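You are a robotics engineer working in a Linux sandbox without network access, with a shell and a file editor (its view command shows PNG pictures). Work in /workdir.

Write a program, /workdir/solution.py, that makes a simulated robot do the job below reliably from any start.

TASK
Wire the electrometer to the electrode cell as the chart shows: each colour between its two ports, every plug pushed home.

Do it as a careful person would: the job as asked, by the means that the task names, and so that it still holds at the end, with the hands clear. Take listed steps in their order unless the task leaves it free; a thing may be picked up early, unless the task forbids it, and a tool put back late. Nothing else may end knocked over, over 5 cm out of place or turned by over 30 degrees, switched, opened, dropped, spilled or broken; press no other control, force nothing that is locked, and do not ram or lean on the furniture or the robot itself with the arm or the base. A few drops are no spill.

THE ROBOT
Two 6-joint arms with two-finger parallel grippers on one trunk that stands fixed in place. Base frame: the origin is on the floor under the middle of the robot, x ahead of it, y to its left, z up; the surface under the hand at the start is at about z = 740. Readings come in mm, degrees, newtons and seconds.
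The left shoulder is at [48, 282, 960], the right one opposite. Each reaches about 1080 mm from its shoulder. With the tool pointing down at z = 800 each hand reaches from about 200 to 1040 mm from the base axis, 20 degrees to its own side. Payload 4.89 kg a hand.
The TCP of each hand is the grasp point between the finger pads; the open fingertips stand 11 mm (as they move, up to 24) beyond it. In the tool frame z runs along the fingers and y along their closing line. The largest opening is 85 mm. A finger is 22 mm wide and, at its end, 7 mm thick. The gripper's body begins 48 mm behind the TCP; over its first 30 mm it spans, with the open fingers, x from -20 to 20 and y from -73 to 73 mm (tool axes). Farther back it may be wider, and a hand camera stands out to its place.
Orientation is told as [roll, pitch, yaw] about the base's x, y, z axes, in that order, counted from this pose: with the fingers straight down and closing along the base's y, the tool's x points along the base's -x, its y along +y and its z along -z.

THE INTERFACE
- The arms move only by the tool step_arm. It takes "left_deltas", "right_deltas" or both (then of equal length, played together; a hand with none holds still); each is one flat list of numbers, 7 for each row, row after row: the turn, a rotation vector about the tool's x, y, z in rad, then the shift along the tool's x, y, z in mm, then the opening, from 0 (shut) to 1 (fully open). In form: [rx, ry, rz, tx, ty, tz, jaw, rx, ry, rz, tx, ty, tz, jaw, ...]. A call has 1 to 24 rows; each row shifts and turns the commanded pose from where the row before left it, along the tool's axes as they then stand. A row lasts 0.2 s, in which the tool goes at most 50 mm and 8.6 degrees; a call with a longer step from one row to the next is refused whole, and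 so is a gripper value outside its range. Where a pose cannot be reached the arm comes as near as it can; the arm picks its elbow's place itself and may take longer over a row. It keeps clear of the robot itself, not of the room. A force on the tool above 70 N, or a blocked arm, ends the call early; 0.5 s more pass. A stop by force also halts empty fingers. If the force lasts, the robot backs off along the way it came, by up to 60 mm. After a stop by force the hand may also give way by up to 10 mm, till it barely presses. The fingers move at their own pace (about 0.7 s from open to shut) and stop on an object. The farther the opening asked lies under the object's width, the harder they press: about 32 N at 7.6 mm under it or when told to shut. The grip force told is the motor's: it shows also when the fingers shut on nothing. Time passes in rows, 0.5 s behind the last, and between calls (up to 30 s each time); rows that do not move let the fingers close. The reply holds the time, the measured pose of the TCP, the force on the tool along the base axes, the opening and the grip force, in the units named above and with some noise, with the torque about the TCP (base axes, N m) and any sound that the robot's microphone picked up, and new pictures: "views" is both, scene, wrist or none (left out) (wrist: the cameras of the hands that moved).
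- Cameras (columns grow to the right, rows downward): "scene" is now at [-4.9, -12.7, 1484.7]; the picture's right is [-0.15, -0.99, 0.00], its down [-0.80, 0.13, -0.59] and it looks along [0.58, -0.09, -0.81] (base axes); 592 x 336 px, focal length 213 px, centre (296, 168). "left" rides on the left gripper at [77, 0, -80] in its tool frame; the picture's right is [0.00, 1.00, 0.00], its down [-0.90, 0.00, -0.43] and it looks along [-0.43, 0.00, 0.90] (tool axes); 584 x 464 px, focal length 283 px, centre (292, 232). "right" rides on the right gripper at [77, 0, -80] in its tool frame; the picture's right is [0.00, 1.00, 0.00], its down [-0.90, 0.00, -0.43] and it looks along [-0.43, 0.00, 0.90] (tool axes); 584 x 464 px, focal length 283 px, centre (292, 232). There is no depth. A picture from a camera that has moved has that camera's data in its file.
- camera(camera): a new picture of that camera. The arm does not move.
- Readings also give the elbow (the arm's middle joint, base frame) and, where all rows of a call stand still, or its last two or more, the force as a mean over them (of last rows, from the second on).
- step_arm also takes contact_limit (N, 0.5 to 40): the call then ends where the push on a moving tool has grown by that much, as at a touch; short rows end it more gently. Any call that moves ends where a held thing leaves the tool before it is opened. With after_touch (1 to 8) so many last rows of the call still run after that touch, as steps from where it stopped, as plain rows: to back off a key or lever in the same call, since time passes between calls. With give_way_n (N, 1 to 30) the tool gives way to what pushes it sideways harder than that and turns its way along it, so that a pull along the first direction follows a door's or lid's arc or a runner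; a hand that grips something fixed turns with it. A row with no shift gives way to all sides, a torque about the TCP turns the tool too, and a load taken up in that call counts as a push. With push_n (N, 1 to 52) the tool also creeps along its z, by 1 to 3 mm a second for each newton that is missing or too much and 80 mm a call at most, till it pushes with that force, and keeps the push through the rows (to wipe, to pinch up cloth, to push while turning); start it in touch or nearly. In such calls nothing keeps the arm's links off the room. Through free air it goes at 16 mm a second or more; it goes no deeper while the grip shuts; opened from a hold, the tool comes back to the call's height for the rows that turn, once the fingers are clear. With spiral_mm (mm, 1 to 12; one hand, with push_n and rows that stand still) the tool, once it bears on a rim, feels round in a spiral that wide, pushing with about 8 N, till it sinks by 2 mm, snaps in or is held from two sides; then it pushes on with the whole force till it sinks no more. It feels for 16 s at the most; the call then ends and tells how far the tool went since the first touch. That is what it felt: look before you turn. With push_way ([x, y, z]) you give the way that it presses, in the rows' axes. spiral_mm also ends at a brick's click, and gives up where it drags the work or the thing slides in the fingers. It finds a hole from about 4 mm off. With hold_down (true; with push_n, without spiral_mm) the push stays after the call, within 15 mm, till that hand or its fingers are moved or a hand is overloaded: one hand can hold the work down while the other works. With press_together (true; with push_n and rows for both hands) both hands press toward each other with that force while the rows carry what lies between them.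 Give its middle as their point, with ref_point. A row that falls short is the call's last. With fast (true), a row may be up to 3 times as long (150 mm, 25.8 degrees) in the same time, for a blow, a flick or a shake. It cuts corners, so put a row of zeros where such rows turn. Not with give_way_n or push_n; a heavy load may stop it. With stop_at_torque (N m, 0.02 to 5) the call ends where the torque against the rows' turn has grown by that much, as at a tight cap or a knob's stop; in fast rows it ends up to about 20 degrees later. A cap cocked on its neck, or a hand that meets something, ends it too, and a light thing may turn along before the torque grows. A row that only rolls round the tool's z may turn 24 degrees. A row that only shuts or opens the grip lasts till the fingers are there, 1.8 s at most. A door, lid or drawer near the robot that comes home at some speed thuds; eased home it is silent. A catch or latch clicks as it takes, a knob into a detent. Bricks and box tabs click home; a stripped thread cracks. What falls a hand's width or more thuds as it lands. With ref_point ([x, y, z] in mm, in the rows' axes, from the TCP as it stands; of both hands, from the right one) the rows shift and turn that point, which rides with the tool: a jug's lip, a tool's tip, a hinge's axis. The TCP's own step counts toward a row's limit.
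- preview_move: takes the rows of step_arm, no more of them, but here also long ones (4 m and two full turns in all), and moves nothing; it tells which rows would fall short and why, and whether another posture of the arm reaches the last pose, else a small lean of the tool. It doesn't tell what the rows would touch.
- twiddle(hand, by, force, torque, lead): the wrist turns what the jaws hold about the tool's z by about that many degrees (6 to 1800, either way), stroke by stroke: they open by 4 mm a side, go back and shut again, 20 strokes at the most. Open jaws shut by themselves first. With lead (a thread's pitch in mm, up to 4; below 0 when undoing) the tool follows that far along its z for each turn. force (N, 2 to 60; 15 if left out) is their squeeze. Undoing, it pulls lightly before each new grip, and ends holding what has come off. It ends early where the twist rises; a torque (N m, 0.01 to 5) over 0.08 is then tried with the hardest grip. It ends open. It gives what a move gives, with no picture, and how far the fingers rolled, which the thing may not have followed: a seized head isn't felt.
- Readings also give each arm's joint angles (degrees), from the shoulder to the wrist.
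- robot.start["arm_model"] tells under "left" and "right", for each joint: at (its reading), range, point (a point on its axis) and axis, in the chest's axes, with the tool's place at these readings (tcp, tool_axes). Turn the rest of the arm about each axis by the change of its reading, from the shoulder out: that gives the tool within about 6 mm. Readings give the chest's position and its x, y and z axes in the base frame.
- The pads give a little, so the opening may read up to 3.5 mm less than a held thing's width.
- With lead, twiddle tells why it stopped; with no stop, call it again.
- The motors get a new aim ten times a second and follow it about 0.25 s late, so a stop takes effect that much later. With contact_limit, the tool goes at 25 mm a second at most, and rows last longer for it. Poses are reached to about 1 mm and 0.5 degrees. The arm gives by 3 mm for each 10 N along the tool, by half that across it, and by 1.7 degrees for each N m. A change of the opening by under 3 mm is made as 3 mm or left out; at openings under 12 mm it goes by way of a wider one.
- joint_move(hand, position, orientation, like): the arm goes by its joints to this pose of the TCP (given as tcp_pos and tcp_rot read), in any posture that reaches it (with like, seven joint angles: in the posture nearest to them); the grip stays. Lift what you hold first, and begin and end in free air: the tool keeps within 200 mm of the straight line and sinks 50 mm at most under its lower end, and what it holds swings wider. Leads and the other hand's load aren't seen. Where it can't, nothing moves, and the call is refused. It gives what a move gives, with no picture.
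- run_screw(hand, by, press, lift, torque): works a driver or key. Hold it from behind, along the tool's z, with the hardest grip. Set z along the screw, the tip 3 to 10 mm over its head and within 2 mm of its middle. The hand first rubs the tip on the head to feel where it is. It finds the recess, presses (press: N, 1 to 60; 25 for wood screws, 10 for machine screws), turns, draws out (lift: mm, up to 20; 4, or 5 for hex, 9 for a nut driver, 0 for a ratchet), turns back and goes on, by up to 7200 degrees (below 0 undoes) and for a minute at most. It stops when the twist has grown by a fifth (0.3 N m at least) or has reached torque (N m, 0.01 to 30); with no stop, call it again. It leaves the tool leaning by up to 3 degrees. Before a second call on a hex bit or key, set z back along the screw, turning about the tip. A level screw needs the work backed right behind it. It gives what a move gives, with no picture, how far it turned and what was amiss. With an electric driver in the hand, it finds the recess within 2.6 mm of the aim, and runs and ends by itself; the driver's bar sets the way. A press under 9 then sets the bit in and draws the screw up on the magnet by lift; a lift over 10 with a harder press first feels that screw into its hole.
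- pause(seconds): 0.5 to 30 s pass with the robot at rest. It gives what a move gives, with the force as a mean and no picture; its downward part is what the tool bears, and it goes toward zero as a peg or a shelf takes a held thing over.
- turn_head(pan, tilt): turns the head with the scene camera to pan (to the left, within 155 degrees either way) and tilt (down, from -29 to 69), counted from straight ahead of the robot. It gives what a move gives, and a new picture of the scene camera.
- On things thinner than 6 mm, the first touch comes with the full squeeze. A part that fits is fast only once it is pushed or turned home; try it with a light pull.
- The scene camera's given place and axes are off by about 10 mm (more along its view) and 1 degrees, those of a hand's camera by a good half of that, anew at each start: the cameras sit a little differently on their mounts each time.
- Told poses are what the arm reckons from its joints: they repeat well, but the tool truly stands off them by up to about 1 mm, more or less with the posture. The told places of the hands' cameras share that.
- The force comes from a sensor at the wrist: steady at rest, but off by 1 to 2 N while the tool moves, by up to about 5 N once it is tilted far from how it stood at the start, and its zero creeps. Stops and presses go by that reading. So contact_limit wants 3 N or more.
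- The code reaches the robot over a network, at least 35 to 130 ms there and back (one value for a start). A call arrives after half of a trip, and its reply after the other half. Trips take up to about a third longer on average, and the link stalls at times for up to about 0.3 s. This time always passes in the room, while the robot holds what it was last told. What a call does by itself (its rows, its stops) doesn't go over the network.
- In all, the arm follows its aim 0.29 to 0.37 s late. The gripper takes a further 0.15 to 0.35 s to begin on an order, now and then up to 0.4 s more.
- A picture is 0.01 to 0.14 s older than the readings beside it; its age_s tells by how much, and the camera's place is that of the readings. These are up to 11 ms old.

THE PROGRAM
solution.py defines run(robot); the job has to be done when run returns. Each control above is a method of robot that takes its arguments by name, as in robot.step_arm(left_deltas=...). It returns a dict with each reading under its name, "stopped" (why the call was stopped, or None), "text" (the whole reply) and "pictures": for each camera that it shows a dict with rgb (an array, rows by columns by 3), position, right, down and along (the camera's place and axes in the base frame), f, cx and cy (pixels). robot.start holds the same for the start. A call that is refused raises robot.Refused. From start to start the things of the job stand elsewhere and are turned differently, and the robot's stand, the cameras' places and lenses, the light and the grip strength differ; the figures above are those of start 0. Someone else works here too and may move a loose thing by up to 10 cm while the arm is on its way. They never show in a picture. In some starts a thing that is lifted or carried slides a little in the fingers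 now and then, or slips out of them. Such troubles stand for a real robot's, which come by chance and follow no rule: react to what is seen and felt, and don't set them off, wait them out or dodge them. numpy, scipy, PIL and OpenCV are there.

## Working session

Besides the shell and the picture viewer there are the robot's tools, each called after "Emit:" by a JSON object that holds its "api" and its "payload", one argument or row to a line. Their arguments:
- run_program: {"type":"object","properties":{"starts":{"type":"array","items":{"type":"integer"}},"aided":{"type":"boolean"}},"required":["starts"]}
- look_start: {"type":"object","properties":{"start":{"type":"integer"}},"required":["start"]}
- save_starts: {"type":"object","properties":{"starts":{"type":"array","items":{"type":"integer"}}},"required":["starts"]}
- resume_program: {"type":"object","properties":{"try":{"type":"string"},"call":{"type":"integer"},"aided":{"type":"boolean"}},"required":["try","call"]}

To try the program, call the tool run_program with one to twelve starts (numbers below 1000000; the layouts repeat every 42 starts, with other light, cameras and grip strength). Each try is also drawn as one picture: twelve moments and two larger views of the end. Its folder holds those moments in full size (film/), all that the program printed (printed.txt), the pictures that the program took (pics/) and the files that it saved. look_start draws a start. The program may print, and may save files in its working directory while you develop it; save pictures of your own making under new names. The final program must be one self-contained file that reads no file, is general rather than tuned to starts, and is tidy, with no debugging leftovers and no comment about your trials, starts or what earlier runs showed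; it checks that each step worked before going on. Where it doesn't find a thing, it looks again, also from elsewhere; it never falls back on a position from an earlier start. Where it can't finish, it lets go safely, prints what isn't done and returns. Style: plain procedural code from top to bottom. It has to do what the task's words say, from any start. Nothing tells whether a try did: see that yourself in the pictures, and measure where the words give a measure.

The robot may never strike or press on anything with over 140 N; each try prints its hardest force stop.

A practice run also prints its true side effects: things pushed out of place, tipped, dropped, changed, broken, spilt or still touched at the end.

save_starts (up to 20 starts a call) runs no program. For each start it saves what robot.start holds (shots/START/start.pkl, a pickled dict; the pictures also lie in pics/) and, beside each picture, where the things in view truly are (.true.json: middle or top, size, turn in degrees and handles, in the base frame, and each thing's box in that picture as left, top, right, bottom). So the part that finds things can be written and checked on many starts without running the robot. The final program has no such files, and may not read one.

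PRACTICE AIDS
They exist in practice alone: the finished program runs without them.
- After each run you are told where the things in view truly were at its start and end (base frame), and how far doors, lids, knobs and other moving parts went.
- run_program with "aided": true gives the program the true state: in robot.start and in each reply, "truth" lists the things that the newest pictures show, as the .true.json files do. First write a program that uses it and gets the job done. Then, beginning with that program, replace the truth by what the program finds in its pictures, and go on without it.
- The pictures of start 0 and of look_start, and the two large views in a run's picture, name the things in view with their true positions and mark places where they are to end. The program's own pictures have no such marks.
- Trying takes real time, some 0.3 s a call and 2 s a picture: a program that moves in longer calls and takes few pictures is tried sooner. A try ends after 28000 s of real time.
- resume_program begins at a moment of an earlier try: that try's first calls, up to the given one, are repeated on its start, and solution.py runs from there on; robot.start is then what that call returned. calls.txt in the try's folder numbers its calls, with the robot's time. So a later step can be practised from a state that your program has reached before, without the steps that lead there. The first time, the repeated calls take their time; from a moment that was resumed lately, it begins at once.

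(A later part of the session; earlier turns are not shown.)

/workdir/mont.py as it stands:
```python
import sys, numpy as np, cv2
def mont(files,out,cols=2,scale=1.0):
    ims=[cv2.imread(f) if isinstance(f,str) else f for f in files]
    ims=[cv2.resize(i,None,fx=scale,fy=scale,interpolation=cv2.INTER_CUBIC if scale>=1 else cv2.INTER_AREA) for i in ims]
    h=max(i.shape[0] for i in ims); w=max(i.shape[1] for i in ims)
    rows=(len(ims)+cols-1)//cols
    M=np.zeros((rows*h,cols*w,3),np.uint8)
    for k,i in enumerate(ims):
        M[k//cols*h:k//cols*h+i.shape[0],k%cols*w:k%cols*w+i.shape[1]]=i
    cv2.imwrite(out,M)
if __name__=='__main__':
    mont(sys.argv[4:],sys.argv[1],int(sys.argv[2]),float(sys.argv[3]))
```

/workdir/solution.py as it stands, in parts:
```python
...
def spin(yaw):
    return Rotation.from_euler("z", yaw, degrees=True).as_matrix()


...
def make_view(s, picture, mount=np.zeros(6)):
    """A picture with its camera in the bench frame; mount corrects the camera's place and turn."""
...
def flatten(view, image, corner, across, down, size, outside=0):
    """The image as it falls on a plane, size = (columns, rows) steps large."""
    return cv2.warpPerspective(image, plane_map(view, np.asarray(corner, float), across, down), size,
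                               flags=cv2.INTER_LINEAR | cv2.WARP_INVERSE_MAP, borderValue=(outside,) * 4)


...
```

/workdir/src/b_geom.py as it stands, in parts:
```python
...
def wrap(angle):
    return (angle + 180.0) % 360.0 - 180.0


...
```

Emit:
{"api": "run_program", "payload": {
  "starts": [3,9,13,14,20,23,25],
  "aided": true
}}

```text
start 3: the program ran to its end; ended at 40 s after 15 calls; force stops 0; side effects: none; picture: runs/009_start3/film.png
truly, at the start (base frame, mm): red test lead middle [384.0, 683.0, 743.0]; red plug middle [425.0, 527.0, 746.0], turned 0.0 degrees; red plug middle [389.0, 522.0, 746.0], turned -160.0 degrees; white test lead middle [466.0, 191.0, 743.0]; white plug middle [517.0, 343.0, 746.0], turned -18.0 degrees; white plug middle [549.0, 330.0, 746.0], turned 150.0 degrees; blue test lead middle [465.0, 604.0, 743.0]; blue plug middle [453.0, 765.0, 746.0], turned 162.0 degrees; blue plug middle [489.0, 764.0, 746.0], turned 7.0 degrees; green test lead middle [422.0, 176.0, 743.0]; green plug middle [431.0, 336.0, 746.0], turned -14.0 degrees; green plug middle [462.0, 332.0, 746.0], turned -1.0 degrees; yellow test lead middle [542.0, 662.0, 743.0]; yellow plug middle [558.0, 501.0, 746.0], turned -167.0 degrees; yellow plug middle [522.0, 501.0, 746.0], turned -174.0 degrees; air filter middle [480.0, 883.0, 760.0], turned -90.0 degrees
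truly, at the end (base frame, mm): white test lead middle [466.0, 191.0, 743.0]; white plug middle [517.0, 343.0, 746.0], turned -18.0 degrees; white plug middle [549.0, 330.0, 746.0], turned 150.0 degrees; blue test lead middle [465.0, 604.0, 743.0]; green test lead middle [422.0, 176.0, 743.0]; green plug middle [431.0, 336.0, 746.0], turned -14.0 degrees; green plug middle [462.0, 332.0, 746.0], turned -1.0 degrees; yellow test lead middle [542.0, 662.0, 743.0]; yellow plug middle [558.0, 501.0, 746.0], turned -167.0 degrees; yellow plug middle [522.0, 501.0, 746.0], turned -174.0 degrees
bench [589.80441265 418.4588995  740.        ] 0.11090889524281292
cal [591.1 422.1 739.8] 0.05 [ 5.7827e+00  2.7634e+00  2.0130e-01  5.2000e-03 -5.1000e-03  1.3000e-03] [[-0.0, 221.0, 38.2], [-0.1, 49.0, 38.2], [0.1, -49.0, 37.8], [-0.0, -221.0, 37.8]]
real 59 cpu 9

start 9: the program ran to its end; ended at 39 s after 15 calls; force stops 0; side effects: none; picture: runs/009_start9/film.png
truly, at the start (base frame, mm): red test lead middle [743.0, 294.0, 743.0]; red plug middle [633.0, 173.0, 746.0], turned -68.0 degrees; red plug middle [618.0, 205.0, 746.0], turned 121.0 degrees; white test lead middle [451.0, -196.0, 743.0]; white plug middle [524.0, -52.0, 746.0], turned 140.0 degrees; white plug middle [554.0, -72.0, 746.0], turned 11.0 degrees; blue test lead middle [610.0, 88.0, 743.0]; blue plug middle [713.0, 212.0, 746.0], turned 117.0 degrees; blue plug middle [738.0, 186.0, 746.0], turned -36.0 degrees; green test lead middle [365.0, -133.0, 743.0]; green plug middle [451.0, 4.0, 746.0], turned 135.0 degrees; green plug middle [479.0, -18.0, 746.0], turned 5.0 degrees; yellow test lead middle [750.0, 157.0, 743.0]; yellow plug middle [665.0, 19.0, 746.0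], turned 157.0 degrees; yellow plug middle [637.0, 42.0, 746.0], turned 149.0 degrees
truly, at the end (base frame, mm): red test lead middle [743.0, 294.0, 743.0]; white test lead middle [451.0, -196.0, 743.0]; white plug middle [524.0, -52.0, 746.0], turned 140.0 degrees; white plug middle [554.0, -72.0, 746.0], turned 11.0 degrees; blue test lead middle [610.0, 88.0, 743.0]; blue plug middle [713.0, 212.0, 746.0], turned 117.0 degrees; blue plug middle [738.0, 186.0, 746.0], turned -36.0 degrees; green test lead middle [365.0, -133.0, 743.0]; green plug middle [451.0, 4.0, 746.0], turned 135.0 degrees; green plug middle [479.0, -18.0, 746.0], turned 5.0 degrees; yellow test lead middle [750.0, 157.0, 743.0]; yellow plug middle [665.0, 19.0, 746.0], turned 157.0 degrees; yellow plug middle [637.0, 42.0, 746.0], turned 149.0 degrees
bench [654.6543047  -52.72702748 740.        ] -45.40444870852941
cal [644.6 -47.  739.2] -44.98 [-7.6050e-01 -5.3497e+00 -2.5820e+00  8.9000e-03 -4.6000e-03 -5.6000e-03] [[-0.0, 221.0, 38.0], [0.0, 49.0, 38.0], [-0.0, -49.0, 38.0], [-0.0, -221.0, 38.0]]
real 61 cpu 9

start 13: the program ran to its end; ended at 36 s after 15 calls; force stops 0; side effects: none; picture: runs/009_start13/film.png
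truly, at the start (base frame, mm): red test lead middle [822.0, 336.0, 743.0]; red plug middle [734.0, 200.0, 746.0], turned -48.0 degrees; red plug middle [706.0, 223.0, 746.0], turned 152.0 degrees; white test lead middle [504.0, -127.0, 744.0]; white plug middle [620.0, -21.0, 747.0], turned 164.0 degrees; white plug middle [646.0, -43.0, 746.0], turned -50.0 degrees; blue test lead middle [799.0, 212.0, 743.0]; blue plug middle [903.0, 336.0, 746.0], turned 118.0 degrees; blue plug middle [927.0, 310.0, 746.0], turned -38.0 degrees; green test lead middle [557.0, -96.0, 744.0]; green plug middle [559.0, 67.0, 746.0], turned 0.0 degrees; green plug middle [596.0, 59.0, 746.0], turned -11.0 degrees; yellow test lead middle [861.0, 187.0, 743.0]; yellow plug middle [776.0, 49.0, 746.0], turned 156.0 degrees; yellow plug middle [747.0, 71.0, 746.0], turned 148.0 degrees
truly, at the end (base frame, mm): white test lead middle [504.0, -127.0, 744.0]; white plug middle [620.0, -21.0, 747.0], turned 164.0 degrees; white plug middle [646.0, -43.0, 746.0], turned -50.0 degrees; blue test lead middle [799.0, 212.0, 743.0]; green test lead middle [557.0, -96.0, 744.0]; green plug middle [596.0, 59.0, 746.0], turned -11.0 degrees; yellow test lead middle [861.0, 187.0, 743.0]; yellow plug middle [776.0, 49.0, 746.0], turned 156.0 degrees; yellow plug middle [747.0, 71.0, 746.0], turned 148.0 degrees
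bench [750.19689092 -13.28009394 740.        ] -44.7786004826282
cal [750.4 -13.2 739.1] -44.96 [ 1.8588 -1.9184  0.9851 -0.0038 -0.0041  0.0024] [[-0.1, 221.0, 38.1], [0.0, 49.0, 38.1], [0.1, -49.0, 37.9], [-0.1, -221.0, 37.9]]
real 52 cpu 9

start 14: the program ran to its end; ended at 39 s after 15 calls; force stops 0; side effects: none; picture: runs/009_start14/film.png
truly, at the start (base frame, mm): red test lead middle [379.0, 779.0, 743.0]; red plug middle [416.0, 621.0, 746.0], turned -1.0 degrees; red plug middle [380.0, 617.0, 746.0], turned -164.0 degrees; white test lead middle [449.0, 220.0, 744.0]; white plug middle [506.0, 371.0, 746.0], turned 159.0 degrees; white plug middle [541.0, 353.0, 746.0], turned 150.0 degrees; blue test lead middle [479.0, 638.0, 743.0]; blue plug middle [454.0, 798.0, 746.0], turned 164.0 degrees; blue plug middle [490.0, 799.0, 746.0], turned 6.0 degrees; green test lead middle [420.0, 254.0, 744.0]; green plug middle [398.0, 414.0, 746.0], turned 3.0 degrees; green plug middle [434.0, 416.0, 746.0], turned 3.0 degrees; yellow test lead middle [518.0, 762.0, 744.0]; yellow plug middle [557.0, 614.0, 746.0], turned -177.0 degrees; yellow plug middle [521.0, 615.0, 746.0], turned 179.0 degrees; air filter middle [480.0, 933.0, 760.0], turned -90.0 degrees
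truly, at the end (base frame, mm): red test lead middle [379.0, 779.0, 743.0]; white test lead middle [449.0, 220.0, 744.0]; white plug middle [506.0, 371.0, 746.0], turned 159.0 degrees; white plug middle [541.0, 353.0, 746.0], turned 150.0 degrees; blue test lead middle [479.0, 638.0, 743.0]; green test lead middle [420.0, 254.0, 744.0]; green plug middle [398.0, 414.0, 746.0], turned 3.0 degrees; green plug middle [434.0, 416.0, 746.0], turned 3.0 degrees; yellow test lead middle [518.0, 762.0, 744.0]; yellow plug middle [557.0, 614.0, 746.0], turned -177.0 degrees; yellow plug middle [521.0, 615.0, 746.0], turned 179.0 degrees; air filter middle [480.0, 933.0, 760.0], turned -90.0 degrees; specimen carrier middle [565.0, 963.0, 823.0], turned -90.0 degrees
bench [590.07752644 466.27082935 740.        ] 0.42691530878871087
cal [588.7 472.  739.9] -0.03 [ 2.8882 -3.0255  3.7268 -0.0053  0.0068  0.0059] [[-0.0, 221.0, 38.0], [0.0, 49.0, 38.0], [-0.0, -49.0, 38.0], [-0.0, -221.0, 38.0]]
real 49 cpu 8

start 20: the program ran to its end; ended at 38 s after 15 calls; force stops 0; side effects: none; picture: runs/009_start20/film.png
truly, at the start (base frame, mm): red test lead middle [670.0, 229.0, 739.0]; red plug middle [597.0, 86.0, 746.0], turned -33.0 degrees; red plug middle [567.0, 105.0, 746.0], turned -32.0 degrees; white test lead middle [445.0, -189.0, 743.0]; white plug middle [548.0, -66.0, 746.0], turned 124.0 degrees; white plug middle [573.0, -92.0, 746.0], turned 9.0 degrees; blue test lead middle [710.0, 115.0, 744.0]; blue plug middle [827.0, 230.0, 746.0], turned 132.0 degrees; blue plug middle [842.0, 202.0, 746.0], turned 132.0 degrees; green test lead middle [395.0, -98.0, 743.0]; green plug middle [518.0, 7.0, 746.0], turned 114.0 degrees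; green plug middle [538.0, -23.0, 746.0], turned -1.0 degrees; yellow test lead middle [704.0, 103.0, 744.0]; yellow plug middle [669.0, -54.0, 746.0], turned 162.0 degrees; yellow plug middle [650.0, -48.0, 746.0], turned 161.0 degrees
truly, at the end (base frame, mm): red test lead middle [670.0, 229.0, 739.0]; red plug middle [597.0, 86.0, 746.0], turned -33.0 degrees; white test lead middle [445.0, -189.0, 743.0]; white plug middle [548.0, -66.0, 746.0], turned 124.0 degrees; white plug middle [573.0, -92.0, 746.0], turned 9.0 degrees; blue test lead middle [710.0, 115.0, 744.0]; green test lead middle [395.0, -98.0, 743.0]; green plug middle [518.0, 7.0, 746.0], turned 114.0 degrees; green plug middle [538.0, -23.0, 746.0], turned -1.0 degrees; yellow test lead middle [704.0, 103.0, 744.0]; yellow plug middle [669.0, -54.0, 746.0], turned 162.0 degrees; yellow plug middle [650.0, -48.0, 746.0], turned 161.0 degrees
bench [672.22552657 -81.44820152 740.        ] -44.941338902372806
cal [679.6 -83.8 739.7] -44.95 [ 3.8288e+00  2.2512e+00  1.4922e+00 -7.5000e-03 -1.0000e-04  9.0000e-04] [[-0.0, 221.0, 38.3], [-0.2, 49.0, 38.3], [0.3, -49.0, 37.7], [-0.0, -221.0, 37.7]]
real 58 cpu 9

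start 23: the program ran to its end; ended at 38 s after 15 calls; force stops 0; side effects: none; picture: runs/009_start23/film.png
truly, at the start (base frame, mm): red test lead middle [845.0, 251.0, 745.0]; red plug middle [704.0, 180.0, 750.0], turned -69.0 degrees; red plug middle [684.0, 217.0, 747.0], turned -69.0 degrees; white test lead middle [572.0, -22.0, 743.0]; white plug middle [718.0, 47.0, 746.0], turned 99.0 degrees; white plug middle [730.0, 13.0, 746.0], turned -17.0 degrees; blue test lead middle [817.0, 253.0, 744.0]; blue plug middle [935.0, 362.0, 746.0], turned -50.0 degrees; blue plug middle [958.0, 333.0, 747.0], turned 173.0 degrees; green test lead middle [453.0, 14.0, 736.0]; green plug middle [577.0, 116.0, 746.0], turned -58.0 degrees; green plug middle [596.0, 85.0, 746.0], turned -58.0 degrees; yellow test lead middle [910.0, 210.0, 744.0]; yellow plug middle [805.0, 82.0, 746.0], turned 137.0 degrees; yellow plug middle [785.0, 114.0, 746.0], turned 130.0 degrees
truly, at the end (base frame, mm): red test lead middle [845.0, 251.0, 745.0]; red plug middle [704.0, 180.0, 750.0], turned -69.0 degrees; red plug middle [684.0, 217.0, 747.0], turned -69.0 degrees; white test lead middle [572.0, -22.0, 743.0]; white plug middle [718.0, 47.0, 746.0], turned 99.0 degrees; white plug middle [730.0, 13.0, 746.0], turned -17.0 degrees; blue test lead middle [817.0, 253.0, 744.0]; green test lead middle [453.0, 14.0, 736.0]; green plug middle [577.0, 116.0, 746.0], turned -58.0 degrees; green plug middle [596.0, 85.0, 746.0], turned -58.0 degrees; yellow test lead middle [910.0, 210.0, 744.0]; yellow plug middle [805.0, 82.0, 746.0], turned 137.0 degrees; yellow plug middle [785.0, 114.0, 746.0], turned 130.0 degrees; dial thermometer middle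 [1071.0, 342.0, 791.0], turned -135.0 degrees
bench [784.19505834  25.21787648 740.        ] -45.03897717245448
cal [786.1  21.6 740. ] -45.02 [ 6.6860e-01 -1.9607e+00  4.5529e+00 -1.3900e-02 -4.4000e-03 -4.0000e-04] [[-0.0, 221.1, 38.0], [-0.0, 49.1, 38.0], [0.1, -49.1, 38.0], [-0.0, -221.1, 38.0]]
real 49 cpu 8

start 25: the program ran to its end; ended at 36 s after 15 calls; force stops 0; side effects: none; picture: runs/009_start25/film.png
truly, at the start (base frame, mm): red test lead middle [762.0, 274.0, 743.0]; red plug middle [667.0, 143.0, 746.0], turned -54.0 degrees; red plug middle [641.0, 167.0, 746.0], turned 152.0 degrees; white test lead middle [546.0, -150.0, 743.0]; white plug middle [639.0, -27.0, 746.0], turned 148.0 degrees; white plug middle [670.0, -44.0, 746.0], turned -14.0 degrees; blue test lead middle [787.0, 173.0, 744.0]; blue plug middle [881.0, 305.0, 746.0], turned -31.0 degrees; blue plug middle [891.0, 294.0, 746.0], turned -33.0 degrees; green test lead middle [475.0, -5.0, 743.0]; green plug middle [608.0, 87.0, 746.0], turned 106.0 degrees; green plug middle [625.0, 55.0, 746.0], turned -22.0 degrees; yellow test lead middle [799.0, 186.0, 743.0]; yellow plug middle [755.0, 32.0, 746.0], turned 170.0 degrees; yellow plug middle [721.0, 44.0, 746.0], turned 162.0 degrees; dial thermometer middle [1035.0, 307.0, 791.0], turned -135.0 degrees
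truly, at the end (base frame, mm): red test lead middle [762.0, 274.0, 743.0]; red plug middle [667.0, 143.0, 746.0], turned -54.0 degrees; red plug middle [641.0, 167.0, 746.0], turned 152.0 degrees; white test lead middle [546.0, -150.0, 743.0]; white plug middle [639.0, -27.0, 746.0], turned 148.0 degrees; white plug middle [670.0, -44.0, 746.0], turned -14.0 degrees; blue test lead middle [787.0, 173.0, 744.0]; green test lead middle [475.0, -5.0, 743.0]; green plug middle [608.0, 87.0, 746.0], turned 106.0 degrees; green plug middle [625.0, 55.0, 746.0], turned -22.0 degrees; yellow test lead middle [799.0, 186.0, 743.0]; yellow plug middle [755.0, 32.0, 746.0], turned 170.0 degrees; yellow plug middle [721.0, 44.0, 746.0], turned 162.0 degrees; dial thermometer middle [1035.0, 307.0, 791.0], turned -135.0 degrees; specimen carrier middle [1080.0, 352.0, 823.0], turned -135.0 degrees
bench [749.20983669 -14.83079143 740.        ] -44.601226842334896
cal [750.9 -13.1 740.2] -44.95 [-5.0320e-01 -2.8184e+00  8.5914e+00 -7.8000e-03  6.5000e-03  3.5000e-03] [[0.1, 220.9, 38.0], [-0.1, 48.9, 38.0], [-0.1, -48.9, 38.0], [0.1, -220.9, 38.0]]
real 50 cpu 8
```

```bash
cd /workdir; cat > lg.py <<'E'
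import pickle, cv2, glob, numpy as np, importlib, sys
from types import SimpleNamespace as NS
from mont import mont
import solution as S
def load(run):
    return pickle.load(open(glob.glob(f'/workdir/runs/{run}')[0]+'/log.pkl','rb'))
def pic(L,i,cam='left'):
    p=dict(L[i]['reply']['pictures'][cam]); p['rgb']=cv2.imdecode(p['rgb'],1); return p
def state(n): return NS(origin=n['origin'],yaw=n['yaw'],mount=n['mount'],ports=n['ports'],hand='left')
def view(L,n,i=None):
    return S.make_view(state(n),pic(L,n['pic'] if i is None else i),n['mount'])
def notes(L,tag=None): return [e for e in L if e['kind']=='note' and (tag is None or e['tag']==tag)]
def bgr(im):
    im=np.clip(im,0,255).astype('u1')
    return np.ascontiguousarray(im[...,::-1]) if im.ndim==3 else cv2.cvtColor(im,cv2.COLOR_GRAY2BGR)
def truths(L,n):
    T={}
    for e in L:
        if e is n: break
        for t in (e.get('reply') or {}).get('truth') or []:
            if 'plug' in t['name']: T[(t['name'].split()[0],tuple(t['centre']))]=S.spin(-n['yaw'])@(np.array(t['centre'])-n['origin'])
    return [(k[0],v) for k,v in T.items()]
E
cat > t8.py <<'E'
from lg import *
ims=[]
for r in sorted(glob.glob('runs/00[89]_*')):
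    L=load(r[5:]); o=[]
    for n in notes(L,'survey'):
        v=view(L,n); o.append(S.flatten(v,v.rgb,[100,520,0],-1.2*S.Y,-1.2*S.X,(800,320)))
    im=bgr(np.hstack([o[0][:,:433],o[1][:,433:]]))
    for y in (400,-390): cv2.line(im,(int((520-y)/1.2),0),(int((520-y)/1.2),320),(255,0,255))
    cv2.line(im,(0,int(340/1.2)),(800,int(340/1.2)),(255,0,255)); cv2.putText(im,r[9:],(5,20),0,.7,(255,0,255),2)
    ims.append(im)
mont(ims,'v/a.png',2,1)
E
python3 t8.py
```

```text
(no output)
```

View /workdir/v/a.png

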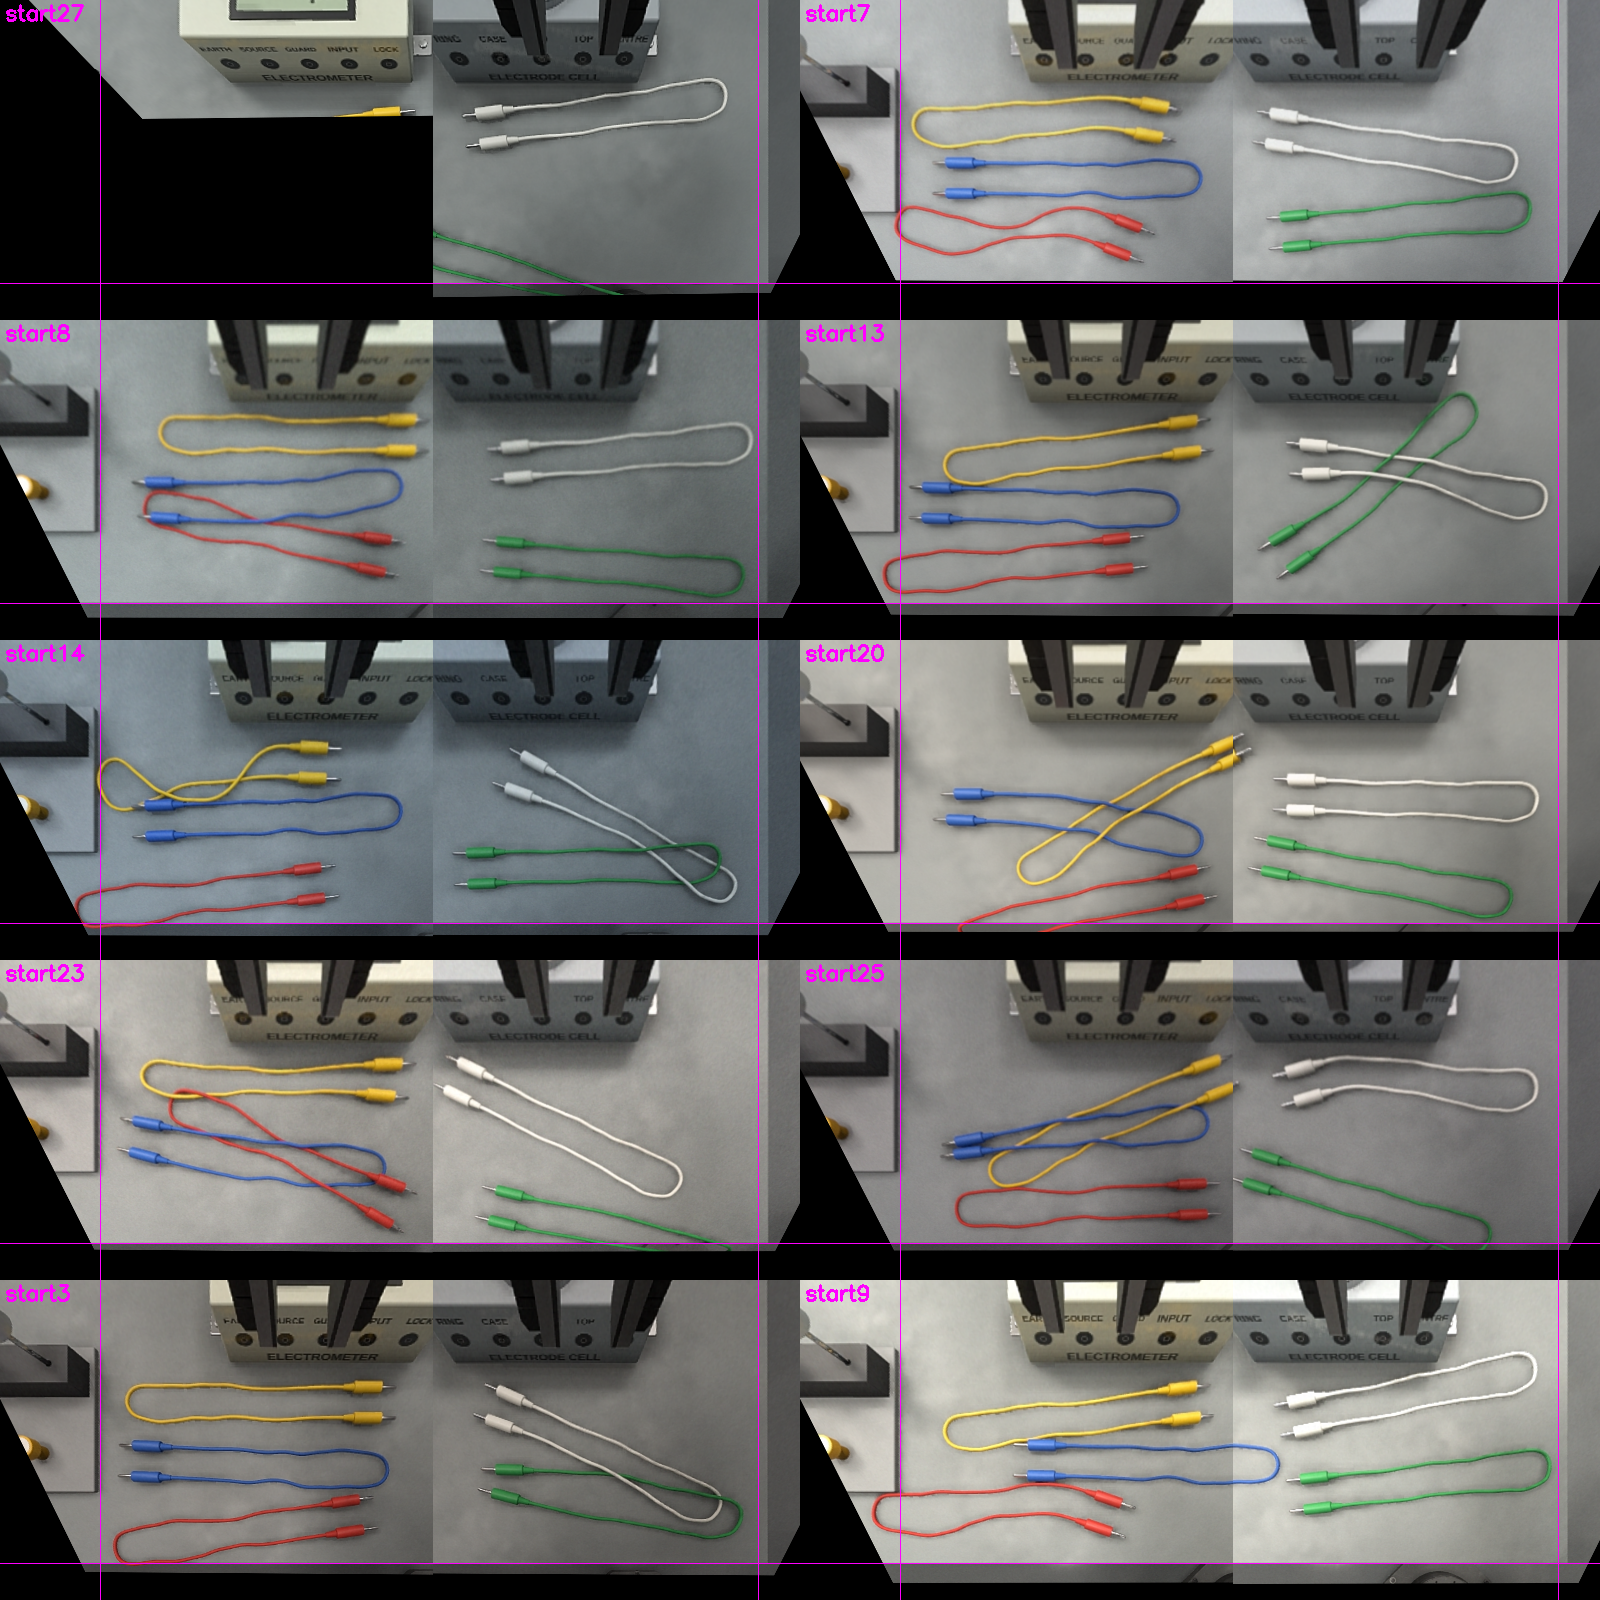

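```bash
cd /workdir; cat > calls.py <<'E'
from lg import *
L=load(sys.argv[1]); a,b=int(sys.argv[2]),int(sys.argv[3])
n=notes(L)[-1]
for e in L:
    if e['kind']=='note' and a<=e['call']<=b: print('   NOTE',e['tag'])
    if e['kind']=='call' and a<=e['call']<=b:
        r=e['reply']
        if 'left_tcp_pos' not in r: print(e['call'],e['name']); continue
        p=S.spin(-n['yaw'])@(np.array(r['left_tcp_pos'])-n['origin']); ro=r['left_tcp_rot']
        print(e['call'],r['t'],p.round(1),'y%.1f t%.1f r%.1f'%(S.wrap(ro[2]-n['yaw']),-ro[1],ro[0]),'F',(S.spin(-n['yaw'])@r['left_wrist_force']).round(1),'w',r['left_grip_width'],('J',r['left_joint angles']) if len(sys.argv)>4 else '',[l[:200] for l in r['text'].split('\n') if not l.startswith(('left','right','chest','head ','t:','pictures'))] or '')
E
python3 calls.py 008_start27 2 14 j
```

```text
2 9.1 [-174.5  100.8  282.5] y0.0 t14.3 r0.1 F [-0.4 -1.2  0.8] w 85.1 ('J', [-56.4, -53.0, 0.0, 139.2, 94.3, 78.2, -55.4]) 
3 11.3 [-86.2 129.2 151.9] y-0.3 t22.1 r0.1 F [-0.1 -1.4  2.1] w 85.1 ('J', [-48.1, -21.6, 0.0, 154.4, 148.0, 73.7, -46.1]) 
4 13.2 [-50.9 129.7 101.3] y-0.2 t10.1 r-0.2 F [-0.2 -0.5  0.8] w 85.1 ('J', [-36.6, -0.8, 0.0, 145.7, 152.9, 83.8, -36.2]) 
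5 16.1 [-97.   25.1 152.1] y40.0 t15.4 r-0.2 F [ 0.2 -0.6  1. ] w 85.1 ('J', [-14.7, -17.6, 0.0, 150.2, 146.6, 96.4, 24.6]) 
6 19.9 [-96.8 -34.8 151.6] y-40.1 t15.0 r0.0 F [-0.1 -0.5  1.1] w 85.1 ('J', [-19.0, -20.3, 0.0, 149.6, 137.1, 77.2, -58.1]) 
7 22.5 [ -51.6 -140.6  101.1] y-0.3 t10.1 r-0.1 F [-0.4 -0.6  0.8] w 85.1 ('J', [9.0, 5.3, 0.0, 140.0, 155.4, 91.5, 8.7]) 
8 24.4 [ -86.9 -139.8  151.8] y-0.3 t21.8 r-0.2 F [ 0.2 -1.1  1.8] w 85.1 ('J', [11.4, -7.8, 0.0, 148.3, 161.9, 94.0, 10.5]) 
9 26.8 [-62.3  -5.1 151.3] y0.1 t25.2 r-0.1 F [-0.2 -2.   1.9] w 85.1 ('J', [-18.3, -14.4, 0.0, 155.1, 164.8, 82.3, -16.4]) 
   NOTE cal
10 29.6 [-110.7  -90.7  380.1] y0.0 t37.9 r0.1 F [-0.6 -1.7  2.9] w 85.1 ('J', [2.2, -44.0, 0.0, 136.6, 130.4, 91.6, 1.8]) 
   NOTE chart
11 31.0 [-109.8    4.5  380.3] y-0.1 t38.0 r0.2 F [-0.4 -1.9  2.9] w 85.1 ('J', [-34.7, -57.1, 0.0, 137.6, 113.4, 69.6, -28.6]) 
   NOTE chart
12 32.8 [-109.5    5.   379. ] y-0.1 t38.0 r0.1 F [-0.5 -2.2  2.9] w 19.9 ('J', [-34.9, -57.0, 0.0, 137.8, 113.5, 69.5, -28.8]) 
   NOTE survey
13 35.1 [-121.1 -170.3  225.9] y0.1 t3.9 r0.2 F [ 0.4 -0.2  0.3] w 19.9 ('J', [15.5, -15.4, 0.0, 131.1, 119.4, 91.2, 15.6]) 
   NOTE survey
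14 36.9 [-20.6 -85.6 109.9] y0.1 t-0.1 r-0.2 F [-0.1 -0.5  0.1] w 19.9 ('J', [0.0, 6.4, 0.0, 131.6, 137.9, 89.8, 0.2]) 
   NOTE close
```

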